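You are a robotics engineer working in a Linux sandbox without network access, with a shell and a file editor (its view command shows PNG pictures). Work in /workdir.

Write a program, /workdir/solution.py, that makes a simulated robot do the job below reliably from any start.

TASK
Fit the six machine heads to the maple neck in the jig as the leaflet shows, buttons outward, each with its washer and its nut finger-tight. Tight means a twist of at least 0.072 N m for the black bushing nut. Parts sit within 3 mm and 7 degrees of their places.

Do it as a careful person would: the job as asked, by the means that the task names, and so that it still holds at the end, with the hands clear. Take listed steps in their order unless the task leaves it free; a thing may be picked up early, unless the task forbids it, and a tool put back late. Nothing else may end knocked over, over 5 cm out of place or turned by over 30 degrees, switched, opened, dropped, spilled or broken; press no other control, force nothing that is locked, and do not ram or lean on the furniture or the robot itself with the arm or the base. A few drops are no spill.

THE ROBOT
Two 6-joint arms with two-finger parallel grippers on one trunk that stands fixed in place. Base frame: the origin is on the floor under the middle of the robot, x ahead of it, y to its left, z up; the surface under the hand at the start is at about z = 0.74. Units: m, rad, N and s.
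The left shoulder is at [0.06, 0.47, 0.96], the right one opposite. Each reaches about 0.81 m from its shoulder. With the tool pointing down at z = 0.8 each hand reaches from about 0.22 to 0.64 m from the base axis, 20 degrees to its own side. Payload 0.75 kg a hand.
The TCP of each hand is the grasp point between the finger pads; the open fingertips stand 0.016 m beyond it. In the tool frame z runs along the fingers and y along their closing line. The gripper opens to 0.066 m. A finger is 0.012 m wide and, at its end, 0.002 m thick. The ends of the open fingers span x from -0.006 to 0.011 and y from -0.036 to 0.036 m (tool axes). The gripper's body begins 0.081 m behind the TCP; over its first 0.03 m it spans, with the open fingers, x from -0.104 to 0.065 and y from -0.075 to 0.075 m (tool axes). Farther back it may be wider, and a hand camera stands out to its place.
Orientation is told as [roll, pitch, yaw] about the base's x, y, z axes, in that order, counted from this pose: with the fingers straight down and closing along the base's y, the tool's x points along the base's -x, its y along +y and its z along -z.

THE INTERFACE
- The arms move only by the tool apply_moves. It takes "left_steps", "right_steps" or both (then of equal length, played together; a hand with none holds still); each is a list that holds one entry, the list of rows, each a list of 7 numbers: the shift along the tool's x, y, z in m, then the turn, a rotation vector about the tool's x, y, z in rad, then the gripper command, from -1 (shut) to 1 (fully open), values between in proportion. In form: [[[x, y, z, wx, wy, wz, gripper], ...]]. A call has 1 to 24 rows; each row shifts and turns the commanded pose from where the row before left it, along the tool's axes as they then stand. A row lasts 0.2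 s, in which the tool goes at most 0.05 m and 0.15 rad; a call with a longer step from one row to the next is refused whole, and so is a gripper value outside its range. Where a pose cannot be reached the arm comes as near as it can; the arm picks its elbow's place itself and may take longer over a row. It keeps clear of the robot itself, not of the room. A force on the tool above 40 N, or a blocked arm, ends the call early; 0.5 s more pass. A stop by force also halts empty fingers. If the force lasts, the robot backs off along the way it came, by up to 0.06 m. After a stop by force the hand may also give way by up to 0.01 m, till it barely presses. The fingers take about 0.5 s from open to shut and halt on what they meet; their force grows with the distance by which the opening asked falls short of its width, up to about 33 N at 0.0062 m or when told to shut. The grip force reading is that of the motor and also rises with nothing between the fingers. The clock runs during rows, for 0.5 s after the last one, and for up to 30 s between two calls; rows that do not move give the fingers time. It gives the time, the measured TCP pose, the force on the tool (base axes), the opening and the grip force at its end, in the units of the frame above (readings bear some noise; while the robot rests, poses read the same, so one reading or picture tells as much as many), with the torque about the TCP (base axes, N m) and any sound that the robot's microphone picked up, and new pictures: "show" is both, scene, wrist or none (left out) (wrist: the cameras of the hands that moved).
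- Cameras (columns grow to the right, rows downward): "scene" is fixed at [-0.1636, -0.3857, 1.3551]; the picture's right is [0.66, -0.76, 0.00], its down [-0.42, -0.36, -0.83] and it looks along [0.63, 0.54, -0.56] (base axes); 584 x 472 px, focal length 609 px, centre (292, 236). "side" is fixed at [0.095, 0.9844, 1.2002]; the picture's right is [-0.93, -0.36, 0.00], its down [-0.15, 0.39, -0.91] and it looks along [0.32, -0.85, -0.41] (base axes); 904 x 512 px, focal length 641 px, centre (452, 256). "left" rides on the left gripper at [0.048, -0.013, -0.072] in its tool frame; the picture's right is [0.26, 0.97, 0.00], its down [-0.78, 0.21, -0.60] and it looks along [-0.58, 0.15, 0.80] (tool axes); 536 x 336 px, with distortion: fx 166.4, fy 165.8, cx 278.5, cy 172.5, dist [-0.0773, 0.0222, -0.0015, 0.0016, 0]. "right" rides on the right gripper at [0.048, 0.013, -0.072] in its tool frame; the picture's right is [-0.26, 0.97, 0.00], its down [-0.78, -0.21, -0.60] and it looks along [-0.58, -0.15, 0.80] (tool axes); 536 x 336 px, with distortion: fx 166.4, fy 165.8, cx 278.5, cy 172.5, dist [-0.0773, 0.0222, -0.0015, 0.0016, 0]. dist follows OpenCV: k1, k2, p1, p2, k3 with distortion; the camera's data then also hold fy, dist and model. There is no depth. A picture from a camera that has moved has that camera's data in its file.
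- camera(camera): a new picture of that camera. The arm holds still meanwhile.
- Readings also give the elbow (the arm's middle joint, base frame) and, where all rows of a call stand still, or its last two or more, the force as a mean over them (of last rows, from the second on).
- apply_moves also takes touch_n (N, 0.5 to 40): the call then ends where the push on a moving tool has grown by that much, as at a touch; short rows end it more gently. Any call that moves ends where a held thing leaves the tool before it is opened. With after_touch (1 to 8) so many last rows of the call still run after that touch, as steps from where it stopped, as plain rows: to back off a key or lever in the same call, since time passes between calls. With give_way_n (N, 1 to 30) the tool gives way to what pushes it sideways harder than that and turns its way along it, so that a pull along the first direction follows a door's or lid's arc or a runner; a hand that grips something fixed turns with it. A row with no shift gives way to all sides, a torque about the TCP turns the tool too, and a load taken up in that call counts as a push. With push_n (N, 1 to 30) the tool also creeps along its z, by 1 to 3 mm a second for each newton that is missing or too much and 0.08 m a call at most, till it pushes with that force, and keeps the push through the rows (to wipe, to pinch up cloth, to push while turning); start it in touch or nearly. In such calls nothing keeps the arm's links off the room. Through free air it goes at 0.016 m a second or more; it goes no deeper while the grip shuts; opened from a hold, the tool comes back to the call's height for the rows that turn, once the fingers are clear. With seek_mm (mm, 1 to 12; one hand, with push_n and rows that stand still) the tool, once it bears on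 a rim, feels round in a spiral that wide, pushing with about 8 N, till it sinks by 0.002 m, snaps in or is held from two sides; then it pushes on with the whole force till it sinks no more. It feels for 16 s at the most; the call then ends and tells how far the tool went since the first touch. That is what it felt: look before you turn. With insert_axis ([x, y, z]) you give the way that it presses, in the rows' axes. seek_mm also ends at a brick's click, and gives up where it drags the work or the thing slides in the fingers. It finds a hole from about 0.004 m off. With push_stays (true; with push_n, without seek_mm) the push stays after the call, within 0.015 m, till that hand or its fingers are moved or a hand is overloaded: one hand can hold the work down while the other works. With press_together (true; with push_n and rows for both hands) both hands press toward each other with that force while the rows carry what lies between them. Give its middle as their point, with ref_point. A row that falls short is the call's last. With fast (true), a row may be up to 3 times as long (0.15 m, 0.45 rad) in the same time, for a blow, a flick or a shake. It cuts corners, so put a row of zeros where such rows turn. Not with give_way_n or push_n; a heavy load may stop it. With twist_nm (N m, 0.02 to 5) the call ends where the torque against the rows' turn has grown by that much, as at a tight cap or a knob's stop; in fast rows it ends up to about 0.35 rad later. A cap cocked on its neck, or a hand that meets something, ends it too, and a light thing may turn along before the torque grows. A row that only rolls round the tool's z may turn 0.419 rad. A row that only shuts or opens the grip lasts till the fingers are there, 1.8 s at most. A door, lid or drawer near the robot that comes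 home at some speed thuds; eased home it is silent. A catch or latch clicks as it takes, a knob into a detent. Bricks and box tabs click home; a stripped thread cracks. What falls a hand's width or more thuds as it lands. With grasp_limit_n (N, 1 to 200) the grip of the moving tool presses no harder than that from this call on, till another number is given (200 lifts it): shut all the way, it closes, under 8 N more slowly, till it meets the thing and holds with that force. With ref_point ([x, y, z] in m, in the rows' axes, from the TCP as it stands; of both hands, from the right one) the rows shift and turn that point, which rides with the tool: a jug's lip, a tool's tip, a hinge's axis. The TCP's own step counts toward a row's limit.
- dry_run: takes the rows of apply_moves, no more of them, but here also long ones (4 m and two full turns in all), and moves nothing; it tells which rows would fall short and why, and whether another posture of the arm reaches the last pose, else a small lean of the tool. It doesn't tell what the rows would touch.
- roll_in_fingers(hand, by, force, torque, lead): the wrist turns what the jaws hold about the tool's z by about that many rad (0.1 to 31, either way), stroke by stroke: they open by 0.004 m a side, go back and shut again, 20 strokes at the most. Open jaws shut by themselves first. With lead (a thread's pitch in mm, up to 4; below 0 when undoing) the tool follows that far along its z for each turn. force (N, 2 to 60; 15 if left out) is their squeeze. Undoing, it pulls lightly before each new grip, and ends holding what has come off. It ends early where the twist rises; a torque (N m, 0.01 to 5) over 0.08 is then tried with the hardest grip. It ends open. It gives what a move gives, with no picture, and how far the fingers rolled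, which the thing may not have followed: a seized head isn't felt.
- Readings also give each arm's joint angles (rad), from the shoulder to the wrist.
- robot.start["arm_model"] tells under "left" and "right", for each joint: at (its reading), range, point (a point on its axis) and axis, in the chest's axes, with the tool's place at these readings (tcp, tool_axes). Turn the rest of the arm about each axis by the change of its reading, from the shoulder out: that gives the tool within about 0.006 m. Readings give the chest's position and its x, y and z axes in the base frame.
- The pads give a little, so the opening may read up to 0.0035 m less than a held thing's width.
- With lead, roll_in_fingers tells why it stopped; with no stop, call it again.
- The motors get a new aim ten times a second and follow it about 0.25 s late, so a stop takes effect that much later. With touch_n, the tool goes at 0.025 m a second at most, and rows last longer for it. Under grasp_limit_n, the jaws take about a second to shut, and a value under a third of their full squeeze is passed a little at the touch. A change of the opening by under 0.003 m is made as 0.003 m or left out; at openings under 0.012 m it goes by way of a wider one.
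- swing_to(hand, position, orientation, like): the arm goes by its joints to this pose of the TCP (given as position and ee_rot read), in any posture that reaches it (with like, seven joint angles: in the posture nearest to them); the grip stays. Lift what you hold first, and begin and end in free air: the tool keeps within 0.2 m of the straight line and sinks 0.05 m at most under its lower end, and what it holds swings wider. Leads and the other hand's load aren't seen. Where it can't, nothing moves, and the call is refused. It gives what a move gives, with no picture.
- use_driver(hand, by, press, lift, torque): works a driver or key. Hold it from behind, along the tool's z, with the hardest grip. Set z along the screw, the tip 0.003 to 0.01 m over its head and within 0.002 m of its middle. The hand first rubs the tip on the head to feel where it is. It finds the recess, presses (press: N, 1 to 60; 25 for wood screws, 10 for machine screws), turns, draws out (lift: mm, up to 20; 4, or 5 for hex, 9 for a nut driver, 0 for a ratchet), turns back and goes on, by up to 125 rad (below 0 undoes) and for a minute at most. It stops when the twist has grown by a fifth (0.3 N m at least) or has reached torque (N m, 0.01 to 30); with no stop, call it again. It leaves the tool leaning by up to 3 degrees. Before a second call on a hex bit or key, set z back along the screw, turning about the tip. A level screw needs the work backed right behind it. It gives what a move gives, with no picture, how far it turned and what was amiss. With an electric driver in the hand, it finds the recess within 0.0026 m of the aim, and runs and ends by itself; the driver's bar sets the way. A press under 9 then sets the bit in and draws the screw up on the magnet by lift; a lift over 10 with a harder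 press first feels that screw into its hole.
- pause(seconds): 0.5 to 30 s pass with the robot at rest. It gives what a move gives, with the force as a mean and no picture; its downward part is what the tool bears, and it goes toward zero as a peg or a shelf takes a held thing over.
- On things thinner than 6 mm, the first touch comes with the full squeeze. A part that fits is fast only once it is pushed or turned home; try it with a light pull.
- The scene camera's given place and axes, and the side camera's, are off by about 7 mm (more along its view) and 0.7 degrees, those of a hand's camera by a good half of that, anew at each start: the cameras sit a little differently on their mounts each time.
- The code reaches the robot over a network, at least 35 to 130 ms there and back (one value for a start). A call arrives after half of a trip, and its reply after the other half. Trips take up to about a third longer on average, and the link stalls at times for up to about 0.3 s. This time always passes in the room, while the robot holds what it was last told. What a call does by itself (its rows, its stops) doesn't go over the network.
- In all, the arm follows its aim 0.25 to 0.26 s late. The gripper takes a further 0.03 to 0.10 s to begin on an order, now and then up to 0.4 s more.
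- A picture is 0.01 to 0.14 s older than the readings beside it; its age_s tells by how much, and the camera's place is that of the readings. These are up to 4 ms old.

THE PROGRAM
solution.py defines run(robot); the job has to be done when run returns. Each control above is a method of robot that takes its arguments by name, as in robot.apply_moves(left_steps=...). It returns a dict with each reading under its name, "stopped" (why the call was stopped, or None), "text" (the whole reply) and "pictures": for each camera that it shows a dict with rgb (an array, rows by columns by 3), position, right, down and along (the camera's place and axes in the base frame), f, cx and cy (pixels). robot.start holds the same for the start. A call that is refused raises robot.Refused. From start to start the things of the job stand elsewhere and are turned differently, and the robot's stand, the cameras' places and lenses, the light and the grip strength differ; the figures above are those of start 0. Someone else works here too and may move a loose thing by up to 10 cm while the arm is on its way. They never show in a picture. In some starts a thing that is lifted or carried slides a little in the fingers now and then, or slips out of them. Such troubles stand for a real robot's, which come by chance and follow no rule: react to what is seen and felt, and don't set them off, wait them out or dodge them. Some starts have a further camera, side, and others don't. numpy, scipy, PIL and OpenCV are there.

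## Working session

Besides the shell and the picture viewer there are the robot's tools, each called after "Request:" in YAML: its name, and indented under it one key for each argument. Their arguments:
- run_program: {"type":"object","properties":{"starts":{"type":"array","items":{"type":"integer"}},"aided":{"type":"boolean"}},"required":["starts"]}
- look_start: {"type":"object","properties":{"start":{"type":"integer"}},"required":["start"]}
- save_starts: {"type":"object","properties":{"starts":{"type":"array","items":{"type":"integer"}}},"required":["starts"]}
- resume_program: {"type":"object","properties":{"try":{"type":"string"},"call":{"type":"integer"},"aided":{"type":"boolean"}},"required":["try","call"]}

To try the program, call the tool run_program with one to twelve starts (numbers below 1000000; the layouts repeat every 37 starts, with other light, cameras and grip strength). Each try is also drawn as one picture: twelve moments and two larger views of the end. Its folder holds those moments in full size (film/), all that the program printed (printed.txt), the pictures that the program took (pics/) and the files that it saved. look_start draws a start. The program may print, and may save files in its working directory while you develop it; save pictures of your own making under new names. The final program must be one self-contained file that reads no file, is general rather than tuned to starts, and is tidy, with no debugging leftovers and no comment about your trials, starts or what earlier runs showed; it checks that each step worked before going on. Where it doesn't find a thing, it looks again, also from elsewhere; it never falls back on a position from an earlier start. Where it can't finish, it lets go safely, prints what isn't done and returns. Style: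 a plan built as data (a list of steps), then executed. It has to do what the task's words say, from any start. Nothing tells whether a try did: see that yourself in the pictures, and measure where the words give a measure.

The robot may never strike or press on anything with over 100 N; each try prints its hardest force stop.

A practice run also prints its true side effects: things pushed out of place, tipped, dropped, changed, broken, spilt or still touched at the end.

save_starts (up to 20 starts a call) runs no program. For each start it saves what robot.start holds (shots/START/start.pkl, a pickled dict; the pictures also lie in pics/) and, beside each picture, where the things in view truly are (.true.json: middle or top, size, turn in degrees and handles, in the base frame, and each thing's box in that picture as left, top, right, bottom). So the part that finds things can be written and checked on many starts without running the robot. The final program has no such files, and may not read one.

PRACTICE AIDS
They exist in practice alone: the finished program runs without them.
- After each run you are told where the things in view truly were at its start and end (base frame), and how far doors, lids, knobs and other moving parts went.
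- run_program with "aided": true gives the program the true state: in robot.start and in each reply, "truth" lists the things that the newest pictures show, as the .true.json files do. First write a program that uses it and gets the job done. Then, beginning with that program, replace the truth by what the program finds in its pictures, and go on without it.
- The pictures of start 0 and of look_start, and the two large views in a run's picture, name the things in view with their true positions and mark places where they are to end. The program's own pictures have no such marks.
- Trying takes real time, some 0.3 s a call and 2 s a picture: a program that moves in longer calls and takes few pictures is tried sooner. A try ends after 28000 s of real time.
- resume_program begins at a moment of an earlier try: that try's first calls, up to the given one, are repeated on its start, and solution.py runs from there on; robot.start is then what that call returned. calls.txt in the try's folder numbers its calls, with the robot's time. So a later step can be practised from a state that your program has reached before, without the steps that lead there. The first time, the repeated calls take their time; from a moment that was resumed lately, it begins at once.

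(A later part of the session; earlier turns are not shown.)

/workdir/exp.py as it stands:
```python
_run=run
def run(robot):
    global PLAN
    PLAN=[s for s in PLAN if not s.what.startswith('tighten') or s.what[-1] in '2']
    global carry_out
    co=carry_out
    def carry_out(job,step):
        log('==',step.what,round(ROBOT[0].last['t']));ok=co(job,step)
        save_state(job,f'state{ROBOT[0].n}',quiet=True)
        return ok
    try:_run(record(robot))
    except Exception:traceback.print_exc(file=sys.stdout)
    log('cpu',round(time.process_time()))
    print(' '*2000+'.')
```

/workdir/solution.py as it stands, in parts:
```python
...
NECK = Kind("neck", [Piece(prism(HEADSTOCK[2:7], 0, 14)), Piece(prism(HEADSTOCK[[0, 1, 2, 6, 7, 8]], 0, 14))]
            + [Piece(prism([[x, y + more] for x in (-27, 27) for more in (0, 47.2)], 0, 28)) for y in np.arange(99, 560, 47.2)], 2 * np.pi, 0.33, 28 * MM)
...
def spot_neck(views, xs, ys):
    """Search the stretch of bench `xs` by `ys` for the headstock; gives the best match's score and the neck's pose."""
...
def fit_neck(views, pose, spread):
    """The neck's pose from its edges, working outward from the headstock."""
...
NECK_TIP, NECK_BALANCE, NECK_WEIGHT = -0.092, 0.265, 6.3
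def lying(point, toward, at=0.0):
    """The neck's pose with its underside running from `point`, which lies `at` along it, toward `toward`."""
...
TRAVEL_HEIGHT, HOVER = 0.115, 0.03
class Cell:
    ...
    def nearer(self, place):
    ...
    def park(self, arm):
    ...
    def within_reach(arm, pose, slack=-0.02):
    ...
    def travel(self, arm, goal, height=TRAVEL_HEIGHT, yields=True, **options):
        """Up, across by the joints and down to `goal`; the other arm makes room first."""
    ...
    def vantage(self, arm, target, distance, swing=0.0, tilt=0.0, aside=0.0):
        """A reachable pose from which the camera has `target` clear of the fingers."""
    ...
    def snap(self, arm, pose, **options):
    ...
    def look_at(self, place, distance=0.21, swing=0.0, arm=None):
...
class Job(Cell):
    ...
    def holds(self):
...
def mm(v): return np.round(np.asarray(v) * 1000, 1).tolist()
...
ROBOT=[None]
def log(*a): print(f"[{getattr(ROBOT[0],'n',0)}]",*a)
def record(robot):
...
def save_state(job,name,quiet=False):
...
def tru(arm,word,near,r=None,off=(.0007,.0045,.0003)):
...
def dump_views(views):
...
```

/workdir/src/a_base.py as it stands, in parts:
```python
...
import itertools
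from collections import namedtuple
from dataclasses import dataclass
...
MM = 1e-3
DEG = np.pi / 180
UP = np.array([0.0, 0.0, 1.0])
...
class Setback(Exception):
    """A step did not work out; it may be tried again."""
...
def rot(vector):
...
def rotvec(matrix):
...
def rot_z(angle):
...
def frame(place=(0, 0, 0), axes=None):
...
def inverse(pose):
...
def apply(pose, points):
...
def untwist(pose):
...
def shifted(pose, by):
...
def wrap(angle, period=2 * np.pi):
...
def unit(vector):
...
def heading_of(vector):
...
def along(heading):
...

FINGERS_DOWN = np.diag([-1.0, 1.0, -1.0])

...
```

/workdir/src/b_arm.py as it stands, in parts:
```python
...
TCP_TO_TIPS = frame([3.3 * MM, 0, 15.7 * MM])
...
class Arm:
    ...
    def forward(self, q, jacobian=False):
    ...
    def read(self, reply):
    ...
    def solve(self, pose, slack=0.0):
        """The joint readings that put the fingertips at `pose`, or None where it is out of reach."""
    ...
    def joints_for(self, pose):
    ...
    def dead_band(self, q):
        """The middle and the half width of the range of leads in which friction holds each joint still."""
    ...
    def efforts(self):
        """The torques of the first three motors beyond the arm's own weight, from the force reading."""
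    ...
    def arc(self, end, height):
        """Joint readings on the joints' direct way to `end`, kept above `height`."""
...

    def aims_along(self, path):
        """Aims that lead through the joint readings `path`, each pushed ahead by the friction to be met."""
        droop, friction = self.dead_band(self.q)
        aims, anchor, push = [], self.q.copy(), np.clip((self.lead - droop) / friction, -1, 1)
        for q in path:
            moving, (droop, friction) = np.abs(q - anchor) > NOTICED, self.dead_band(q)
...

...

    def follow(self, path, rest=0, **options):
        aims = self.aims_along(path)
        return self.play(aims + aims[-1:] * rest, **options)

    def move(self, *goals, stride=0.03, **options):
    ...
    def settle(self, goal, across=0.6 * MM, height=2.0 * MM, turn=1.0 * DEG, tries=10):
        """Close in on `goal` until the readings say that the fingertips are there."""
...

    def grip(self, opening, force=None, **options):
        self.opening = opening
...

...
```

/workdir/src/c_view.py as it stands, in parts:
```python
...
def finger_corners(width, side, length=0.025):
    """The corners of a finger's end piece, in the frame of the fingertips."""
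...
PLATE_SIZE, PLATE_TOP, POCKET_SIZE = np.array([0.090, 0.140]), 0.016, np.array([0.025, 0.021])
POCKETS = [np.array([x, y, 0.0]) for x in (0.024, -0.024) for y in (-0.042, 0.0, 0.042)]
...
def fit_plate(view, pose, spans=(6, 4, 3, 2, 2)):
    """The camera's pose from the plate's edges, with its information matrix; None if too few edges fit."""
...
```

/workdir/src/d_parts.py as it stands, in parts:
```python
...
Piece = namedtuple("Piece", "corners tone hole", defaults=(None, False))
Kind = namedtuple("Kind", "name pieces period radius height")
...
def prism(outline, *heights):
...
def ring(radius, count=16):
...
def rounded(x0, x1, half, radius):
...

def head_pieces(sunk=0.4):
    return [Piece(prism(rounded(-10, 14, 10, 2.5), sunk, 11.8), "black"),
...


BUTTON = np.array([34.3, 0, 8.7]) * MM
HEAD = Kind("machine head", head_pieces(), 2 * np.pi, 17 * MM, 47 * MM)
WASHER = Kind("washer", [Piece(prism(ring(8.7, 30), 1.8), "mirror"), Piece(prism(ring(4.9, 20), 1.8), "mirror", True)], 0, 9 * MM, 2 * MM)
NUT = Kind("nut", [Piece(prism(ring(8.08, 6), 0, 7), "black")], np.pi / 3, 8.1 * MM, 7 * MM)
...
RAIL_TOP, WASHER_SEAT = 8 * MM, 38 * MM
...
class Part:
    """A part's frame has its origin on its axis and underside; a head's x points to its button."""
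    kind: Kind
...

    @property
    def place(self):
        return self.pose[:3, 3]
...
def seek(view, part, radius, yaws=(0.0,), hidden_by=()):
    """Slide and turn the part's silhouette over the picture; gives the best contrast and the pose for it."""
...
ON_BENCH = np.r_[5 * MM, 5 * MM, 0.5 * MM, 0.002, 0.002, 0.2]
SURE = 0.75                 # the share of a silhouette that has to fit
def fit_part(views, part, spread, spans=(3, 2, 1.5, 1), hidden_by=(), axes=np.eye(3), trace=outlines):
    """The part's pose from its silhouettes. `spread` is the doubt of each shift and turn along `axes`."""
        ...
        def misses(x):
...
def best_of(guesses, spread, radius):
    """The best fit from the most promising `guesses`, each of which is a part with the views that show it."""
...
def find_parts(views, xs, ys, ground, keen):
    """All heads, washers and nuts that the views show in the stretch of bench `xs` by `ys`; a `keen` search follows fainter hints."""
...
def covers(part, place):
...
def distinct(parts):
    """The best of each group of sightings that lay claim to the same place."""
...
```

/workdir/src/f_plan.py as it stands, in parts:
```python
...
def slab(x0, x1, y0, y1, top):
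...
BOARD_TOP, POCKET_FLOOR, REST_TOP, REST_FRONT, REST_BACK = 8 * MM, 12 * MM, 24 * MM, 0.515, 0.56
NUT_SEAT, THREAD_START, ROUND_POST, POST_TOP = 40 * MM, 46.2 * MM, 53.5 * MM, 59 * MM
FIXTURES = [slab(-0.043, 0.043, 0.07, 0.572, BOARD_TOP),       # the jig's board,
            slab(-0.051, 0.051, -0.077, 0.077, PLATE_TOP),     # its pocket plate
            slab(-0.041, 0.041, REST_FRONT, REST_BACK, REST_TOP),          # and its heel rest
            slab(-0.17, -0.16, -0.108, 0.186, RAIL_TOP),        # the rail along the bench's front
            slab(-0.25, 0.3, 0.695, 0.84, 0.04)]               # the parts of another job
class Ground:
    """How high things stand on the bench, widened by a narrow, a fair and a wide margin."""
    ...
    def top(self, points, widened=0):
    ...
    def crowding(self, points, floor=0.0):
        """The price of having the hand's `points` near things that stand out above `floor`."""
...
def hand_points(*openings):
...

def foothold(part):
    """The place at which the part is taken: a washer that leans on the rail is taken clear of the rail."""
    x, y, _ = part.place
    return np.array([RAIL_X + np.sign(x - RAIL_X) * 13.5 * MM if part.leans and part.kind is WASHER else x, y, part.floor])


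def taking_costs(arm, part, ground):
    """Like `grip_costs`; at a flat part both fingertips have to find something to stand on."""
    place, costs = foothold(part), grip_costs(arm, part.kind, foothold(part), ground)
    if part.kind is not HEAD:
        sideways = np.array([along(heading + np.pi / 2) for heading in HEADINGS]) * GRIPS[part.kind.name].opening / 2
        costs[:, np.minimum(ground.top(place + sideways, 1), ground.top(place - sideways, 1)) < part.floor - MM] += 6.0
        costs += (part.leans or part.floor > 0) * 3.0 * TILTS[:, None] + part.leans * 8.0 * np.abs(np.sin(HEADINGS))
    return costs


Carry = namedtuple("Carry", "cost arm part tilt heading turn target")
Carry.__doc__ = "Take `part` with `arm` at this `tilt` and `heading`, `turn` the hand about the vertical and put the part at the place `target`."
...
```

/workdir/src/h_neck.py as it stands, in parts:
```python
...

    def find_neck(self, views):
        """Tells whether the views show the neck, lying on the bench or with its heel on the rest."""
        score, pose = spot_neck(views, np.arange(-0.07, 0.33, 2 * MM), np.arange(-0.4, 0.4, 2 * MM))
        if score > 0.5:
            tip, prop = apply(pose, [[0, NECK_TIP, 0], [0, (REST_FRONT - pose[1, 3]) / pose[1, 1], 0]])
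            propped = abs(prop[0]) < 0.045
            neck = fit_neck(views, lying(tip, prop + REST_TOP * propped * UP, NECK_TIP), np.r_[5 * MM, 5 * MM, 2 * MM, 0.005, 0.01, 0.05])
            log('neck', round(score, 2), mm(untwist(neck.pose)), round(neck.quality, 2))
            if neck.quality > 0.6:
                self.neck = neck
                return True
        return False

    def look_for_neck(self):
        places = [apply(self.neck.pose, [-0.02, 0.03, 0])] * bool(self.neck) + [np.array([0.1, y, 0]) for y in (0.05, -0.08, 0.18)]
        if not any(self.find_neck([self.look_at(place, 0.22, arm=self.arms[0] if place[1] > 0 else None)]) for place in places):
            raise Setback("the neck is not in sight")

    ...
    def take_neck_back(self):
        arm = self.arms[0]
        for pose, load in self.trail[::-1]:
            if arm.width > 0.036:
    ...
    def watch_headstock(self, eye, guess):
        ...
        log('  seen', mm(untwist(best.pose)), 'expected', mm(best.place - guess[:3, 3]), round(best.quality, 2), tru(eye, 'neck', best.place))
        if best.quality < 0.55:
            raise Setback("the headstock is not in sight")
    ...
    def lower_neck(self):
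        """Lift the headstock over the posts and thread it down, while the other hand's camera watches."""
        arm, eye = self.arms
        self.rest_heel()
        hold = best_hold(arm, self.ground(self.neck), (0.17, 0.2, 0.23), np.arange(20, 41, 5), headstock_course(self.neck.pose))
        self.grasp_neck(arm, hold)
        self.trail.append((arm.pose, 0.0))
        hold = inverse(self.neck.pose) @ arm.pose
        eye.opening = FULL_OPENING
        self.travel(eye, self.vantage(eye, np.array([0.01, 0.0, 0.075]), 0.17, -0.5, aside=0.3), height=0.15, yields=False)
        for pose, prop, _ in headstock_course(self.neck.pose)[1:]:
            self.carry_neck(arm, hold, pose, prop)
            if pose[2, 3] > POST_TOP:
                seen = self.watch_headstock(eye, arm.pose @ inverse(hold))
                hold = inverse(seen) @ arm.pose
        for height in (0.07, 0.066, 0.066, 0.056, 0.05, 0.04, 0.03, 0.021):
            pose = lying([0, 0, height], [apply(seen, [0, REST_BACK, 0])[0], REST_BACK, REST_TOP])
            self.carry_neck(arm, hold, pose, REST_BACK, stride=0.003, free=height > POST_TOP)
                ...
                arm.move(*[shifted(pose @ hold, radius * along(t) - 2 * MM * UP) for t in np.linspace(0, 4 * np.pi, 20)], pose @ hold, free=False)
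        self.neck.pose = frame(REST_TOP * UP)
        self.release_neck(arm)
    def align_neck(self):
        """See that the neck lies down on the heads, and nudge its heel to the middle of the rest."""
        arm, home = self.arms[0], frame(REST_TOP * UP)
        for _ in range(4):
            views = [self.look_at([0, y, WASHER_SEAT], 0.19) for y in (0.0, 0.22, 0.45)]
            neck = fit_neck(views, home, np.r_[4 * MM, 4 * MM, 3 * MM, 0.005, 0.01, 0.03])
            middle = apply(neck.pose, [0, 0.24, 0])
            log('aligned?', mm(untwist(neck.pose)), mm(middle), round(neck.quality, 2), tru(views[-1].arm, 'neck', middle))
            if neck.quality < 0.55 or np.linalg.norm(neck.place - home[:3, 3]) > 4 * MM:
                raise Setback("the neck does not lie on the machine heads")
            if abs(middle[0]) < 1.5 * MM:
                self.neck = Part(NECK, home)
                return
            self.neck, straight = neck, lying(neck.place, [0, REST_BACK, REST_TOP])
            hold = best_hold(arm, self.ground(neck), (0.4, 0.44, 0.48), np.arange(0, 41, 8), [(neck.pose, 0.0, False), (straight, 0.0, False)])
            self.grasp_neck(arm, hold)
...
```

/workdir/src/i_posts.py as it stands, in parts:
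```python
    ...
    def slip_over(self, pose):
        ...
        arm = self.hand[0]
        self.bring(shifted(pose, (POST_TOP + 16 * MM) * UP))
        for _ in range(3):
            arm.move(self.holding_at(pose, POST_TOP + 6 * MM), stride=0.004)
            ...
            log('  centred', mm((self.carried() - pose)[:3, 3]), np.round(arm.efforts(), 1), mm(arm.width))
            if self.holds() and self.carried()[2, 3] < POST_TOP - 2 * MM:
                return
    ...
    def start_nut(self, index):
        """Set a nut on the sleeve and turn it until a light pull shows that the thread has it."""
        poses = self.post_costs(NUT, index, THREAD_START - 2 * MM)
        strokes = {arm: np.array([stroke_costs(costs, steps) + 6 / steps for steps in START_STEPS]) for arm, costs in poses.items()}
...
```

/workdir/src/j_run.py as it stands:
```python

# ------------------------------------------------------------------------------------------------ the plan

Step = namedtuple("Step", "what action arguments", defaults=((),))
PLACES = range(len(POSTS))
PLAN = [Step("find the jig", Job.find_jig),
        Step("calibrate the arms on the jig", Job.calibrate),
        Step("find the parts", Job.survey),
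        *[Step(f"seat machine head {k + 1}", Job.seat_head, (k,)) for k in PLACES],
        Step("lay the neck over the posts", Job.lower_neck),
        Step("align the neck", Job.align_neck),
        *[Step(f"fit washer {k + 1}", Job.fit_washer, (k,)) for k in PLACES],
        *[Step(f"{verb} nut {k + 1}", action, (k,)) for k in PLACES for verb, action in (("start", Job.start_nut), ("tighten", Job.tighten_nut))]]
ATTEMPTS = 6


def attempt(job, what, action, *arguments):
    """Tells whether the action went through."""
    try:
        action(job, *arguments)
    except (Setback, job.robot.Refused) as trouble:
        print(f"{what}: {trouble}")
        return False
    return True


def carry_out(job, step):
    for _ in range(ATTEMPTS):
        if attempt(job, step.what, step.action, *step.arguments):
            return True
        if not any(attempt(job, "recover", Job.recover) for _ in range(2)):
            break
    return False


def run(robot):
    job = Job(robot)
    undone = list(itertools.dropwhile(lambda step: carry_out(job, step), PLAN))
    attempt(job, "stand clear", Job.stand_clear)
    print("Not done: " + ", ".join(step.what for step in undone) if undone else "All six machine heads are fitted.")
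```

```bash
cd /workdir && python3 - <<'E'
def sub(p,old,new,count=1):
    s=open(p).read();assert old in s,(p,old);open(p,'w').write(s.replace(old,new) if count==0 else s.replace(old,new,count))
def between(p,a,b,new):
    s=open(p).read();i=s.index(a);j=s.index(b,i) if b else len(s);open(p,'w').write(s[:i]+new+s[j:])
# arm
sub('src/b_arm.py','''    def grip(self, opening''','''    def stir(self, goal, point, offsets):
        """Bear toward `goal` and slide `point` through level `offsets`, with the two joints of the stiff shoulder held still."""
        target = self.joints_for(goal)
        slopes = self.forward(target, True)
        slopes[:3] += np.cross(slopes[3:].T, point - apply(goal, -TCP_TO_TIPS[:3, 3])).T
        effect = (slopes / np.array([MM, MM, MM, 0.1, 0.1, 0.02])[:, None])[:, 2:]
        wanted = np.c_[offsets @ self.base[:3, :3] / MM, np.zeros((len(offsets), 3))]
        steps = np.linalg.solve(effect.T @ effect + 20 * np.eye(4), effect.T @ wanted.T).T
        self.follow([target + np.r_[0, 0, step] for step in steps], free=False, anchor=target)

    def grip(self, opening''')
sub('src/b_arm.py','''    def aims_along(self, path):
        """Aims that lead through the joint readings `path`, each pushed ahead by the friction to be met."""
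        droop, friction = self.dead_band(self.q)
        aims, anchor, push = [], self.q.copy(), np.clip((self.lead - droop) / friction, -1, 1)
''','''    def aims_along(self, path, anchor):
        """Aims that lead from the joint readings `anchor` through `path`, each pushed ahead by the friction to be met."""
        droop, friction = self.dead_band(anchor)
        aims, push = [], np.clip((self.q + self.lead - anchor - droop) / friction, -1, 1)
''')
sub('src/b_arm.py','''    def follow(self, path, rest=0, **options):
        aims = self.aims_along(path)''','''    def follow(self, path, rest=0, anchor=None, **options):
        aims = self.aims_along(path, self.q if anchor is None else anchor)''')
sub('src/a_base.py','''FINGERS_DOWN =''','''def spiral(radius, turns=3):
    """Level offsets that wind outward to `radius`, eight to a turn."""
    return np.array([radius * (0.1 + 0.9 * share) * along(2 * np.pi * turns * share) for share in np.linspace(0, 1, 8 * turns)])


FINGERS_DOWN =''')
# view
sub('src/c_view.py','''    @property
    @functools.lru_cache''','''    def register(self):
        """Take the camera's pose from the plate, if it shows; gives the change of pose."""
        fit = fit_plate(self, self.pose, (4, 3, 2, 2))
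        change = fit[0] @ inverse(self.pose) if fit else np.eye(4)
        self.pose, self.tips = change @ self.pose, change @ self.tips
        return change

    @property
    @functools.lru_cache''')
# parts
between('src/d_parts.py','def head_pieces','BUTTON =','''def head_pieces(sunk=0.4, metal="steel"):
    return [Piece(prism(rounded(-10, 14, 10, 2.5), sunk, 11.8), "black"),
            Piece(prism(rounded(26.6, 42, 10.7, 7), 7.5, 9.9), "white"),
            Piece(prism([[14, -2], [14, 2], [27, -2], [27, 2]], 6.7, 10.7)),
            Piece(prism(ring(4.5), 12, 35.5), metal),
            Piece(prism(ring(3.0), 35.5, 46.5))]


''')
sub('src/d_parts.py','WASHER = Kind(','''HEAD_ON_PLATE, HEAD_IN_POCKET = (HEAD._replace(pieces=head_pieces(sunk, None)) for sunk in (0.4, 3.9))
EMPTY_POCKET = Kind("pocket", [Piece(prism([[x, y] for x in (-10.5, 14.5) for y in (-10.5, 10.5)], 4), "black")], np.pi, 16 * MM, 0.0)
WASHER = Kind(''')
# plan
between('src/f_plan.py','def foothold','Carry = ','''def foothold(part):
    """The place at which the part is taken: a leaning washer is taken on its low side, clear of its prop."""
    aside = 6 * MM * along(heading_of(part.pose[:, 2])) * (part.leans and part.kind is WASHER)
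    return np.r_[(part.place + aside)[:2], part.floor]


def taking_costs(arm, part, ground):
    """Like `grip_costs`; at a flat part both fingertips have to find something to stand on."""
    place, costs = foothold(part), grip_costs(arm, part.kind, foothold(part), ground)
    if part.kind is not HEAD:
        sideways = np.array([along(heading + np.pi / 2) for heading in HEADINGS]) * GRIPS[part.kind.name].opening / 2
        costs[:, np.minimum(ground.top(place + sideways, 1), ground.top(place - sideways, 1)) < part.floor - MM] += 6.0
        costs += (part.leans or part.floor > 0) * 3.0 * TILTS[:, None] + part.leans * 8.0 * np.abs(np.sin(HEADINGS - heading_of(part.pose[:, 2])))
    return costs


''')
E
cat > src/g_job.py <<'E'

# ------------------------------------------------------------------------------------ finding and carrying

SEATS = [frame(pocket - np.sign(pocket[0]) * np.array([2 * MM, 0, 0]) + POCKET_FLOOR * UP, rot_z(0.0 if pocket[0] > 0 else np.pi))
         for pocket in POCKETS]
POSTS = [seat[:3, 3] * [1, 1, 0] for seat in SEATS]
NECK_HOME = frame(REST_TOP * UP)
MISSEATED = [frame(4 * MM * UP, rot_z(yaw)) for yaw in np.arange(-20, 21, 5) * DEG] + [
    frame(2 * MM * UP + 1.5 * MM * along(way), rot(-lean * along(way + np.pi / 2))) for way in np.arange(8) * np.pi / 4 for lean in (0.15, 0.25)]
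SURVEY = [(-0.13, 0.6), (-0.13, 0.44), (0.05, 0.4), (-0.13, 0.28), (0.05, 0.18), (-0.13, 0.12), (-0.13, -0.02), (-0.13, -0.14), (0.06, -0.12)]
BENCH_X, BENCH_Y = np.arange(-0.25, 0.17, 1.25 * MM), np.arange(-0.23, 0.69, 1.25 * MM)
SPOTS = [np.array([x, y, 0.0]) for x in (-0.13, -0.115, -0.1) for y in np.arange(-0.15, 0.4, 0.015)]
RELAY_PRICE, KERB_X = 3.0, -0.1
TURNING_HEIGHT, NUT_OPENING, TIGHTENING_GRIP, LEAD = 42.5 * MM, 23 * MM, 27, MM / (2 * np.pi)
START_STEPS, STROKE_STEPS = (2, 4, 8, 12), (2, 4, 6, 8, 16, 24)


def blocks_of(part):
    return [apply(part.pose, piece.corners) for piece in part.kind.pieces if not piece.hole]


def footprint(kind, pose):
    return np.vstack(blocks_of(Part(kind, pose))) * [1, 1, 0]


def apart(a, b):
    return np.hypot(*(a - b)[:2])


def finger_blocks(view):
    return [apply(view.tips, finger_corners(view.width, side, 0.04)) for side in (-1, 1)]


def lowest_tip(arm):
    return min(apply(arm.pose, finger_corners(arm.width, side)[:4])[:, 2].min() for side in (-1, 1))


def hand_heading(pose):
    return heading_of(np.cross(pose[:3, 1], UP))


def tilt_index(pose):
    return np.abs(TILTS - np.arccos(min(1.0, -pose[2, 2]))).argmin()


class Job(Cell):
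    """What is known of the parts, and the steps that fit them."""

    def __init__(self, robot):
        super().__init__(robot)
        self.loose, self.fitted, self.neck = [], {}, None
        self.hand = None            # the arm that holds a small part, the part and its pose in the fingers
        self.trail = []             # the way that the hand has come with the neck
        self.misses = []            # the places and headings of grips that failed
        self.doubts = 0             # above zero while the heads in the plate need another look

    def ground(self, *without, more=()):
        trunk = apply(self.arms[0].base, slab(-0.1, 0.175, -0.7, 0.7, 0.84))
        parts = [part for part in [*self.loose, *self.fitted.values(), self.neck, *more] if part and part not in without]
        return Ground(FIXTURES + [trunk] + [block for part in parts for block in blocks_of(part)])

    def lacking(self, kind):
        return len(POSTS) - sum(part.kind is kind for part in [*self.loose, *self.fitted.values()])

    def loose_in(self, views, ys, keen=True):
        seen = find_parts(views, BENCH_X, ys, self.ground(*self.loose, *self.fitted.values()), keen)
        return [part for part in seen if all(apart(part.place, done.place) > 0.012 for done in self.fitted.values())]

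    def note(self, parts):
        """Keep the best sightings, and no more of a kind than there can be."""
        self.loose = []
        for part in distinct(parts):
            self.loose += [part] * (self.lacking(part.kind) > 0)

    def survey(self, kinds=(HEAD, WASHER, NUT)):
        """Look over the bench, and again from elsewhere while parts of these kinds are lacking."""
        views, self.views, self.loose = self.views, [], []
        for shift, swing in ((0.0, 0.0), (0.07, 0.6), (-0.04, -0.6)):
            views += [self.look_at([x, y + shift, 0], swing=swing) for x, y in SURVEY]
            if self.neck is None:
                self.find_neck(views)
            self.note(self.loose_in(views, BENCH_Y, keen=swing != 0) + self.loose)
            log('survey', [self.lacking(kind) for kind in (HEAD, WASHER, NUT)], [(p.kind.name[-4:], mm(p.place), round(p.quality, 2), 'leans' * int(p.leans)) for p in self.loose if p.quality < 0.9 or p.leans or p.floor])
            dump_views(views)
            if all(self.lacking(kind) <= 0 for kind in kinds):
                return

    def look_round(self, place):
        """Look again at the bench round `place`, and take what is seen there for what was known."""
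        views = [self.look_at(np.clip(place * [1, 1, 0] + [0, y, 0], [-0.13, -0.14, 0], [0.06, 0.6, 0])) for y in (-0.06, 0.06)]
        seen = self.loose_in(views, BENCH_Y[np.abs(BENCH_Y - place[1]) < 0.2])
        self.note(seen + [part for part in self.loose if apart(part.place, place) > 0.05 and not any(covers(other, part.place) for other in seen)])
        log('looked round', mm(place), [self.lacking(kind) for kind in (HEAD, WASHER, NUT)], [(p.kind.name[-4:], mm(p.place), round(p.quality, 2), 'leans' * int(p.leans)) for p in seen if apart(p.place, place) < 0.12])

    def free_spots(self, kind, ground, count=6):
        """Clear places on the bench that both hands reach well."""
        room = np.vstack([prism(ring(radius), 0) for radius in (0, 8, 15, 22 if kind is HEAD else 18)])
        spots = sorted(SPOTS, key=lambda spot: max(np.linalg.norm(spot - arm.root) for arm in self.arms) + 0.05 * min(ground.crowding(spot + room), 99))
        chosen = []
        for spot in spots:
            if all(np.linalg.norm(spot - other) > 0.028 for other in chosen):
                chosen.append(spot)
        return chosen[:count]

    def ways_to_take(self, parts):
        """The costs of all grips, by arm and part; those that have failed before cost more."""
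        taking = {(arm, part): taking_costs(arm, part, ground) for part in parts for ground in [self.ground(part)] for arm in self.arms}
        for ((_, part), costs), (place, heading) in itertools.product(taking.items(), self.misses):
            costs += (apart(part.place, place) < 0.012) * (1.0 + 2.0 * (np.abs(wrap(HEADINGS - heading)) < 25 * DEG))
        return taking

    def relays(self, kind, taking, target=None, leaving=None):
        """Carries to free spots, with the cost of getting the part from there to `target` counted in."""
        ground = self.ground()
        for spot in self.free_spots(kind, ground):
            there = {arm: grip_costs(arm, kind, spot, ground) for arm in self.arms}
            for yaw in HEADINGS[::2] if kind is HEAD else [0.0]:
                laid = Part(kind, frame(spot, rot_z(yaw)))
                onward = cheapest([best_carry(arm, laid, there[arm], target, leaving[arm]) for arm in self.arms]).cost if leaving else 0.0
                first = cheapest([best_carry(arm, part, costs, laid.pose, there[arm]) for (arm, part), costs in taking.items()])
                yield first._replace(cost=first.cost + onward + RELAY_PRICE + ground.crowding(footprint(kind, laid.pose)))

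    def plan_carry(self, kind, target, leaving):
        """The best way to get a loose part to `target`; it may first lead to a spot where the part is handed over or turned."""
        if not any(part.kind is kind for part in self.loose):
            self.survey([kind])
        parts = [part for part in self.loose if part.kind is kind]
        taking = self.ways_to_take([part for part in parts if part.floor > RAIL_TOP + 2 * MM] or parts)
        options = [Carry(np.inf, *[None] * 6)]
        options += [best_carry(arm, part, costs, target, leaving[arm]) for (arm, part), costs in taking.items()
                    if not part.leans and not (kind is HEAD and part.floor > 0)]
        if taking and cheapest(options).cost > RELAY_PRICE + min(costs.min() for costs in leaving.values()) + 1.0:
            options += self.relays(kind, taking, target, leaving)
        carry = cheapest(options)
        if carry.cost == np.inf:
            self.loose = [part for part in self.loose if part.kind is not kind]
            raise Setback(f"no {kind.name} is found within reach")
        return carry

    def fetch(self, kind, target, leaving):
        """Pick up a part that is to go to the pose `target`; gives the axes that the part is to have there."""
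        for _ in range(4):
            carry = self.plan_carry(kind, target, leaving)
            goal = self.pick_up(carry)
            if np.array_equal(carry.target, target[:3, 3]):
                return goal[:3, :3]
            self.lay_down(goal)
        raise Setback(f"the {kind.name} does not come within reach")

    def make_room(self):
        """Move parts that the filled jig would shut in to free spots."""
        heads, neck = [Part(HEAD, seat) for seat in SEATS], Part(NECK, NECK_HOME)
        for part in [part for part in self.loose if part.place[0] > KERB_X]:
            later = self.ground(part, more=heads) if part.kind is HEAD else self.ground(part, self.neck, more=heads + [neck])
            if min(taking_costs(arm, part, later).min() for arm in self.arms) > 2.0:
                carry = cheapest(self.relays(part.kind, self.ways_to_take([part])))
                if carry.cost < np.inf:
                    self.lay_down(self.pick_up(carry))

    def relocate(self, part, view, radius=7 * MM):
        model = HEAD_ON_PLATE if part.kind is HEAD and part.floor > 0 else part.kind
        score, pose = seek(view, Part(model, part.pose), radius, (-0.1, 0.0, 0.1) if model.period else (0.0,))
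        found = fit_part([view], Part(model, pose), ON_BENCH * [1, 1, 0.2, 1, 1, 1])
        log('  hover', mm(found.place - part.place), round(score, 2), round(found.quality, 2), tru(view.arm, part.kind.name, part.place))
        if found.quality < 0.5:
            self.misses.append((part.place.copy(), hand_heading(view.tips)))
            self.look_round(part.place)
            raise Setback(f"the {part.kind.name} is not where it was")
        part.pose, part.quality = found.pose, found.quality

    def touch_down(self, arm, goal, start=-1.5 * MM, look=False):
        """Lower the fingertips toward `goal`, from `start` above it, until they come no lower."""
        arm.move(shifted(goal, start * UP), stride=0.002, free=False)
        push = 3 * MM
        for _ in range(20):
            before = arm.pose[2, 3] - goal[2, 3]
            arm.move(shifted(goal, (before - push) * UP), stride=0.002, free=False, rest=1, look=look)
            log('  touch', mm(arm.pose[:3, 3] - goal[:3, 3]), np.round(arm.efforts(), 1))
            if arm.pose[2, 3] - goal[2, 3] > before - 0.4 * MM:
                if before < 2.5 * MM or push > 5 * MM:
                    return
                push = 6 * MM
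            elif before < -5 * MM:
                return

    def pick_up(self, carry):
        """Grip and lift the part; gives the pose that it is to have at the carry's target."""
        arm, part, yaw = carry.arm, carry.part, carry.part.yaw
        kind, grip = part.kind, GRIPS[part.kind.name]
        log('carry', kind.name, round(carry.cost, 1), arm.side, round(carry.tilt / DEG), round(carry.heading / DEG), round(wrap(carry.turn) / DEG), mm(part.place), mm(carry.target))
        if not part.leans and kind is not HEAD:
            part.pose = frame(foothold(part), rot_z(yaw))

        def goal():
            heading = carry.heading + (wrap(part.yaw - yaw) if kind is HEAD else wrap(part.yaw - carry.heading, kind.period) if kind is NUT else 0)
            return grip_pose(kind, apply(part.pose, grip.lowest * UP) - grip.lowest * UP if kind is HEAD else foothold(part), heading, carry.tilt)

        arm.opening = grip.opening
        above = self.snap(arm, shifted(goal(), (HOVER + 8 * MM * (kind is HEAD)) * UP))
        self.relocate(part, above)
        for height in (HOVER - 8 * MM, 10 * MM, 4 * MM):
            arm.move(shifted(goal(), height * UP), stride=0.005)
        if kind is HEAD:
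            arm.move(goal(), stride=0.002, free=False)
        else:
            self.stand_astride(arm, part, goal, above)
        width = arm.grip(0.0, force=grip.force)
        log('  gripped', mm(width), mm((inverse(arm.pose) @ part.pose)[:3, 3]))
        if abs(width - grip.width) > 2 * MM:
            arm.grip(grip.opening)
            self.misses.append((part.place.copy(), carry.heading))
            self.look_round(part.place)
            raise Setback(f"the fingers missed the {kind.name}")
        held = inverse(arm.pose) @ (frame(part.place * [1, 1, 0] + part.floor * UP, rot_z(part.yaw)) if kind is not HEAD else part.pose)
        self.loose.remove(part)
        self.hand = (arm, part, frame(held[:3, 3] * [1, 0, 1], held[:3, :3]))
        if kind is HEAD and part.floor == 0:
            arm.move(shifted(arm.pose, 15 * MM * UP), stride=0.005, rest=3, look=True)
            if not self.inspect(arm.seen()):
                raise Setback("the machine head does not sit well in the fingers")
        return frame(carry.target, rot_z(carry.turn + (yaw if kind is HEAD else part.yaw + wrap(carry.heading - hand_heading(arm.pose)))))

    def stand_astride(self, arm, part, goal, above):
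        """Set the fingertips down on both sides of a flat part; `goal` gives their pose for the part as it is last seen."""
        for attempt in range(3):
            if attempt:
                arm.move(shifted(goal(), 5 * MM * UP), stride=0.003)
            arm.settle(shifted(goal(), 4 * MM * UP), across=1.0 * MM, height=2.5 * MM, turn=2 * DEG, tries=3)
            self.touch_down(arm, goal(), look=True)
            sight, rise = unit(part.place - above.pose[:3, 3]), np.clip(lowest_tip(arm) - part.floor, -3 * MM, 3 * MM)
            found = fit_part([arm.seen()], Part(part.kind, shifted(part.pose, sight * rise / sight[2])), ON_BENCH * [0.15, 0.15, 0.2, 1, 1, 0.2], spans=(2, 1.5, 1))
            log('  near', mm(found.place - part.place), round(found.quality, 2))
            if found.quality > 0.6:
                part.pose, part.floor = found.pose, part.floor + rise
            miss = (inverse(goal()) @ arm.pose)[:3, 3]
            if abs(miss[0]) < 1.6 * MM * -goal()[2, 2] and abs(miss[1]) < 2.5 * MM and arm.pose[2, 3] < goal()[2, 3] + 1.5 * MM:
                return

    def check_grip(self):
        arm, part, _ = self.hand
        if arm.width < GRIPS[part.kind.name].width - 3.6 * MM:
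            raise Setback(f"the {part.kind.name} slipped out of the fingers")

    def inspect(self, view):
        """Tells whether the view shows the held part well; if so, takes its pose in the fingers from there."""
        self.check_grip()
        arm, part, held = self.hand
        spread = np.r_[1.5 * MM, 0.1 * MM, 0.5 * MM, 0.02, 0.2 if part.kind is WASHER else 0.03, 0.03]
        slides = [(0, 0), (-3, 0), (3, 0), (-6, 0), (6, 0)] + [(x, z) for z in (2, 4) for x in (0, -3, 3) if part.kind is not WASHER]
        best = Part(part.kind, view.tips @ held)
        for x, z in slides:
            seen = fit_part([view], Part(part.kind, view.tips @ shifted(held, [x * MM, 0, z * MM])), spread, axes=view.tips[:3, :3], hidden_by=finger_blocks(view))
            best = seen if seen.quality > best.quality + 0.1 else best
            if best.quality > 0.75:
                break
        log('  in hand', mm((inverse(view.tips) @ best.pose - held)[:3, 3]), np.round(rotvec(view.tips[:3, :3].T @ best.pose[:3, :3] @ held[:3, :3].T) / DEG), round(best.quality, 2), mm(arm.width), mm(best.place), tru(arm, part.kind.name, best.place))
        if best.quality > 0.62:
            seen = inverse(view.tips) @ best.pose
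            self.hand = (arm, part, frame(seen[:3, 3], held[:3, :3]) if part.kind is WASHER else seen)
        return best.quality > 0.62

    def holding_at(self, pose, rise=0.0):
        """The fingertips' pose that has the held part `rise` above `pose`."""
        return shifted(pose @ inverse(self.hand[2]), rise * UP)

    def carried(self):
        return self.hand[0].pose @ self.hand[2]

    def headroom(self, goal):
        """The least height at which the held part goes to the fingertip pose `goal`. Flat parts go low, as they roll if they fall far."""
        (arm, part, _), ground = self.hand, self.ground()
        for height in (0.032, 0.05, 0.078) if part.kind is not HEAD else ():
            way = arm.arc(arm.joints_for(self.within_reach(arm, shifted(goal, (height - goal[2, 3]) * UP))), height)
            way = np.linspace([arm.q, *way[:-1]], way, 4).reshape(-1, 6)
            poses = [shifted(pose, (max(height, pose[2, 3]) - 0.014 - pose[2, 3]) * UP) for pose in map(arm.pose_at, way)]
            if not any(ground.crowding(apply(pose, hand_points(0.02))) for pose in poses):
                return height
        return TRAVEL_HEIGHT

    def bring(self, pose):
        """Carry the held part to `pose`; gives a view of it there."""
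        goal = self.holding_at(pose)
        view = self.snap(self.hand[0], goal, height=self.headroom(goal))
        self.check_grip()
        return view

    def let_go(self, pose):
        self.check_grip()
        (arm, part, _), self.hand = self.hand, None
        arm.grip(GRIPS[part.kind.name].opening)
        return Part(part.kind, pose, 1.0)

    def lay_down(self, pose):
        """Set the held part on the bench; where it may hang lower than known, the hand feels its way down."""
        arm, part, _ = self.hand
        sure = self.inspect(self.bring(shifted(pose, (0.032 if part.kind is HEAD else 0.02) * UP))) or part.kind is not HEAD
        if sure:
            arm.move(self.holding_at(pose, 5 * MM), stride=0.005)
        self.touch_down(arm, self.holding_at(pose), -1.5 * MM if sure else 0.024)
        self.loose.append(self.let_go(frame(self.carried()[:3, 3] * [1, 1, 0], rot_z(heading_of(self.carried()[:, 0])))))
        self.rise(arm, 0.075)
        if not sure:
            self.look_round(pose[:3, 3])

    def put_aside(self):
        """Lay the held part on a free spot."""
        (arm, part, held), ground, options = self.hand, self.ground(), []
        for spot in self.free_spots(part.kind, ground):
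            for cost, heading in zip(grip_costs(arm, part.kind, spot, ground)[tilt_index(inverse(held))], HEADINGS):
                pose = frame(spot, rot_z(heading - hand_heading(inverse(held))))
                options.append((cost + min(ground.crowding(footprint(part.kind, pose)), 20), pose))
        self.lay_down(cheapest(options)[1])

    def recover(self):
        """After a setback: put down what is held, and look for what has fallen."""
        if self.trail:
            self.take_neck_back()
        if self.hand and self.hand[0].width > 3 * MM:
            self.put_aside()
        if self.hand:
            (arm, part, _), self.hand = self.hand, None
            place = arm.pose[:3, 3]
            log('LOST', part.kind.name, mm(place), tru(arm, part.kind.name, place))
            self.doubts += part.kind is HEAD
            arm.grip(GRIPS[part.kind.name].opening)
            self.look_round(place)

    def stand_clear(self):
        for arm in sorted(self.arms, key=lambda arm: -arm.pose[2, 3]):
            arm.grip(max(arm.opening, NUT_OPENING))
            self.park(arm)

    # Machine heads.

    def sight_seat(self, seat, view):
        """See that the held head has not slid; gives the seat where the arm's readings have it."""
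        arm, _, held = self.hand
        seat = shifted(seat, apply(inverse(view.register()), seat[:3, 3]) - seat[:3, 3])
        seen = fit_part([view], Part(HEAD_ON_PLATE, view.tips @ held), np.r_[[0.4 * MM] * 3, [0.01] * 3], (2, 1.5, 1), hidden_by=finger_blocks(view))
        log('  at seat', mm(seat[:3, 3]), round(seen.quality, 2), mm((inverse(view.tips) @ seen.pose - held)[:3, 3]), mm(arm.width), tru(arm, 'head', seen.place))
        if seen.quality < 0.25:
            raise Setback("the machine head has slid in the fingers")
        return seat

    def lower_head(self, seat):
        """Work the held head into its pocket, down to the floor."""
        def sunk():
            log('   ', mm(untwist(inverse(seat) @ self.carried()) * [1, 1, 1, .0573, .0573, .0573]), np.round(arm.efforts(), 1), tru(arm, 'head', seat[:3, 3]))
            return self.carried()[2, 3] < seat[2, 3] + 1.3 * MM

        arm = self.hand[0]
        for radius, turn in ((2.0 * MM, 0.0), (2.0 * MM, 1.5 * DEG), (3.0 * MM, -1.5 * DEG)):
            aim = seat @ frame(axes=rot_z(turn))
            arm.move(self.holding_at(aim, 7.5 * MM), stride=0.004)
            arm.settle(self.holding_at(aim, 6.5 * MM), across=0.4 * MM, height=1.5 * MM, turn=0.7 * DEG)
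            sunk()
            arm.move(self.holding_at(aim, -0.5 * MM), stride=0.0015, free=False)
            if sunk():
                return
            drift = np.clip((self.carried() - aim)[:3, 3] * [1, 1, 0], -2.5 * MM, 2.5 * MM)
            arm.stir(self.holding_at(aim, -0.5 * MM), aim[:3, 3], spiral(radius) - drift)
            sunk()
            arm.move(self.holding_at(aim, -1.5 * MM), stride=0.002, free=False)
            if sunk():
                return
        raise Setback("the machine head does not go into its pocket")

    def check_heads(self):
        """Look at the plate with both hands; a head that is not down in its pocket counts as loose again."""
        swing = 0.5 * ((self.doubts % 3) - 1)
        views = [self.look_at(PLATE_TOP * UP, 0.17, swing, arm) for arm in sorted(self.arms, key=lambda arm: arm in self.parked)]
        for view in views:
            view.register()

        def shows(model, seat):
            others = [block for head in self.fitted.values() if head.pose is not seat for block in blocks_of(head)]
            quality = fit_part(views, Part(model, seat), np.r_[0.4 * MM, 0.4 * MM, 0.1 * MM, 0.003, 0.003, 0.02], (2, 1.5, 1), hidden_by=others).quality
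            log('  shows', model.name, mm(seat[:2, 3]), round(quality, 2), tru(views[-1].arm, 'head', seat[:3, 3] * [1.7, 1, 3])) if quality < 0.85 else 0
            return quality > 0.63

        amiss = [key for key, head in self.fitted.items() if not shows(HEAD_IN_POCKET, head.pose)]
        for key in amiss:
            seat = self.fitted[key].pose
            head = best_of([(views, Part(HEAD_ON_PLATE, seat @ way)) for way in MISSEATED], np.r_[2 * MM, 2 * MM, MM, 0.04, 0.04, 0.1], 6 * MM)
            log('  amiss', key, mm(untwist(inverse(seat) @ head.pose)), round(head.quality, 2))
            if head.quality > SURE and (head.place[2] > POCKET_FLOOR + MM or head.pose[2, 2] < np.cos(4 * DEG)):
                del self.fitted[key]
                self.loose.append(Part(HEAD, head.pose, head.quality, head.place[2]))
            elif shows(EMPTY_POCKET, seat):
                del self.fitted[key]
                self.look_round(seat[:3, 3])
        self.doubts = (self.doubts + 1) * bool(amiss)
        if amiss:
            raise Setback("a machine head does not sit in its pocket")

    def seat_head(self, rank):
        """The pockets are filled from the farthest to the nearest, so that no hand has to reach over a post."""
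        index = sorted(range(len(SEATS)), key=lambda k: -np.linalg.norm(POSTS[k] - self.nearer(POSTS[k]).root))[rank]
        if (HEAD.name, index) not in self.fitted:
            seat, ground = SEATS[index], self.ground(*[part for part in self.loose if part.floor > RAIL_TOP + 2 * MM])
            self.fetch(HEAD, seat, {arm: grip_costs(arm, HEAD, seat[:3, 3], ground) for arm in self.arms})
            self.lower_head(self.sight_seat(seat, self.bring(shifted(seat, 0.032 * UP))))
            self.fitted[HEAD.name, index], self.doubts = self.let_go(seat), 1
        if self.doubts:
            self.check_heads()
E
python3 - <<'E'
def sub(p,old,new,count=1):
    s=open(p).read();assert old in s,(p,old);open(p,'w').write(s.replace(old,new) if count==0 else s.replace(old,new,count))
def between(p,a,b,new):
    s=open(p).read();i=s.index(a);j=s.index(b,i) if b else len(s);open(p,'w').write(s[:i]+new+s[j:])
p='/workdir/src/h_neck.py'
between(p,'    def find_neck','    def look_for_neck','''    def find_neck(self, views):
        """Tells whether the views show the neck: on the bench, with its heel on the rest, or on the machine heads."""
        score, pose = spot_neck(views, np.arange(-0.07, 0.33, 2 * MM), np.arange(-0.4, 0.4, 2 * MM))
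        tip, prop = apply(pose, [[0, NECK_TIP, 0], [0, (REST_FRONT - pose[1, 3]) / pose[1, 1], 0]])
        guesses = [lying(tip, prop + REST_TOP * (abs(prop[0]) < 0.045) * UP, NECK_TIP)] * (score > 0.5) + [NECK_HOME] * (len(self.fitted) >= len(POSTS))
        for guess in guesses:
            neck = fit_neck(views, guess, np.r_[5 * MM, 5 * MM, 2 * MM, 0.005, 0.01, 0.05])
            log('neck', round(score, 2), mm(untwist(neck.pose)), round(neck.quality, 2))
            if neck.quality > 0.65:
                self.neck = neck
                return True
        return False

    def neck_is_down(self):
        return self.neck is not None and np.linalg.norm(self.neck.place - NECK_HOME[:3, 3]) < 4 * MM

''')
sub(p,'''        arm = self.arms[0]
        for pose, load in self.trail[::-1]:''','''        arm, self.doubts = self.arms[0], 1
        for pose, load in self.trail[::-1]:''')
sub(p,'''        arm = self.arms[0]
        if not self.heel_rests():''','''        arm = self.arms[0]
        if not self.neck_is_down() and not self.heel_rests():''')
between(p,'''        arm, eye = self.arms
        self.rest_heel()''','''        for height in (0.07,''','''        arm, eye = self.arms
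        if self.neck_is_down():
            return
        hold = best_hold(arm, self.ground(self.neck), (0.17, 0.2, 0.23), np.arange(20, 41, 5), headstock_course(self.neck.pose))
        self.grasp_neck(arm, hold)
        self.trail.append((arm.pose, 0.0))
        hold = inverse(self.neck.pose) @ arm.pose
        eye.opening = 4 * MM
        self.travel(eye, self.vantage(eye, np.array([0.01, 0.0, 0.075]), 0.18, -0.5, aside=0.15), height=0.15, yields=False)
        for pose, prop, _ in headstock_course(self.neck.pose)[1:]:
            self.carry_neck(arm, hold, pose, prop)
            if abs(pose[0, 3]) < 0.01:
                seen = self.watch_headstock(eye, arm.pose @ inverse(hold))
                hold = inverse(seen) @ arm.pose
''')
sub(p,'if best.quality < 0.55:','if best.quality < 0.45:')
sub(p,'self.neck.pose = frame(REST_TOP * UP)','self.neck = Part(NECK, NECK_HOME)')
sub(p,'arm, home = self.arms[0], frame(REST_TOP * UP)','arm = self.arms[0]')
sub(p,'fit_neck(views, home,','fit_neck(views, NECK_HOME,')
sub(p,'''            if neck.quality < 0.55 or np.linalg.norm(neck.place - home[:3, 3]) > 4 * MM:
                raise Setback("the neck does not lie on the machine heads")
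            if abs(middle[0]) < 1.5 * MM:
                self.neck = Part(NECK, home)
                return
            self.neck, straight = neck, lying(neck.place, [0, REST_BACK, REST_TOP])
''','''            self.neck, straight = neck if neck.quality > 0.6 else None, lying(neck.place, [0, REST_BACK, REST_TOP])
            if not self.neck_is_down():
                raise Setback("the neck does not lie on the machine heads")
            if abs(middle[0]) < 1.5 * MM:
                self.neck = Part(NECK, NECK_HOME)
                return
''')
p='/workdir/src/i_posts.py'
sub(p,'''        self.bring(shifted(pose, (POST_TOP + 16 * MM) * UP))
''','''        if self.carried()[0, 3] < -0.06:
            kerb = self.holding_at(shifted(pose, [KERB_X - pose[0, 3], 0, 0.03]))
            self.travel(arm, kerb, height=self.headroom(kerb))
        self.inspect(self.bring(shifted(pose, (POST_TOP + 17 * MM) * UP)))
''')
sub(p,'''            if self.holds() and self.carried()[2, 3] < POST_TOP - 2 * MM:''','''            self.check_grip()
            if self.carried()[2, 3] < POST_TOP - 2 * MM:''')
sub(p,'''        poses = self.post_costs(NUT, index, THREAD_START - 2 * MM)''','''        if (NUT.name, index) in self.fitted:
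            return
        poses = self.post_costs(NUT, index, THREAD_START - 2 * MM)''')
open('/workdir/src/j_run.py','w').write('''

# ------------------------------------------------------------------------------------------------ the plan

Step = namedtuple("Step", "stage what action arguments", defaults=((),))
PLACES = range(len(POSTS))
PLAN = [Step("jig", "find the jig", Job.find_jig),
        Step("jig", "calibrate the arms on the jig", Job.calibrate),
        Step("parts", "find the parts", Job.survey),
        Step("room", "make room round the jig", Job.make_room),
        *[Step("neck", f"seat machine head {k + 1}", Job.seat_head, (k,)) for k in PLACES],
        Step("neck", "lay the heel on its rest", Job.rest_heel),
        Step("neck", "lower the neck over the posts", Job.lower_neck),
        Step("neck", "align the neck", Job.align_neck),
        *[Step(f"washer {k + 1}", f"fit washer {k + 1}", Job.fit_washer, (k,)) for k in PLACES],
        *[Step(f"nut {k + 1}", f"{verb} nut {k + 1}", action, (k,))
          for k in PLACES for verb, action in (("start", Job.start_nut), ("tighten", Job.tighten_nut))]]
ATTEMPTS = 8


def attempt(job, what, action, *arguments):
    """Tells whether the action went through."""
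    try:
        action(job, *arguments)
    except (Setback, job.robot.Refused) as trouble:
        print(f"{what}: {trouble}")
        return False
    return True


def carry_out(job, plan):
    """Go through the plan; after a setback, take it up again where that step's stage begins. Gives the steps left undone."""
    at, setbacks = 0, Counter()
    while at < len(plan):
        step = plan[at]
        if attempt(job, step.what, step.action, *step.arguments):
            at += 1
            continue
        setbacks[step.what] += 1
        if not any(attempt(job, "recover", Job.recover) for _ in range(3)) or setbacks[step.what] == ATTEMPTS:
            break
        at = [each.stage for each in plan].index(step.stage)
    return plan[at:]


def run(robot):
    job = Job(robot)
    undone = carry_out(job, PLAN)
    attempt(job, "stand clear", Job.stand_clear)
    print("Not done: " + ", ".join(step.what for step in undone) if undone else "All six machine heads are fitted.")
''')
sub('/workdir/src/a_base.py','from collections import namedtuple','from collections import Counter, namedtuple')
open('/workdir/exp.py','w').write('''_run=run
def run(robot):
    global PLAN,attempt
    PLAN=[s for s in PLAN if not s.what.startswith('tighten') or s.what[-1] in '2']
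    at=attempt
    def attempt(job,what,*a):
        n=ROBOT[0].n
        if not what.startswith('seat') or len(job.fitted)<int(what[-1]):log('==',what,round(ROBOT[0].last['t']))
        ok=at(job,what,*a)
        if ROBOT[0].n>n:save_state(job,f'state{ROBOT[0].n}',quiet=True)
        return ok
    try:_run(record(robot))
    except Exception:traceback.print_exc(file=sys.stdout)
    log('cpu',round(time.process_time()))
    print(' '*2000+'.')
''')
E
./build.sh exp.py && python3 names.py solution.py; grep -n "holds()\|\.take(" src/*.py
```

```text
unused local radius spiral
unused local grip rows
unused local side finger_corners
unused local side clear
unused local base misses
unused local errors misses
unused local outline prism
unused local radius ring
unused local x0 rounded
unused local x1 rounded
unused local half rounded
unused local cover outlines
unused local pose misses
unused local flat around
unused local height sight_line
unused local ray sight_line
unused local spread best_of
unused local views identify
unused local place identify
unused local pose facing
unused local radius circles
unused local hidden_by neck_outlines
unused local y0 slab
unused local y1 slab
unused local top slab
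undefined self in top
undefined points in top
undefined widened in top
unused local costs stroke_costs
unused local view finger_blocks
unused local without ground
unused local shift survey
unused local costs ways_to_take
unused local target relays
unused local there relays
unused local swing check_heads
unused local ground seat_head
unused local kind post_costs
unused local index post_costs
unused local height post_costs
unused local ground post_costs
unused local shaft seen_on_post
unused local spread seen_on_post
unused local costs start_nut
unused local kw call
unused local K load_state
unused local name run_views
unused local kw run_views
unused local word tru
unused: ['dev_cell', 'draw', 'least_squares', 'load_state', 'load_view', 'os', 'run_views', 'true_of']
unused methods: ['__getattr__', '__getattr__']
```

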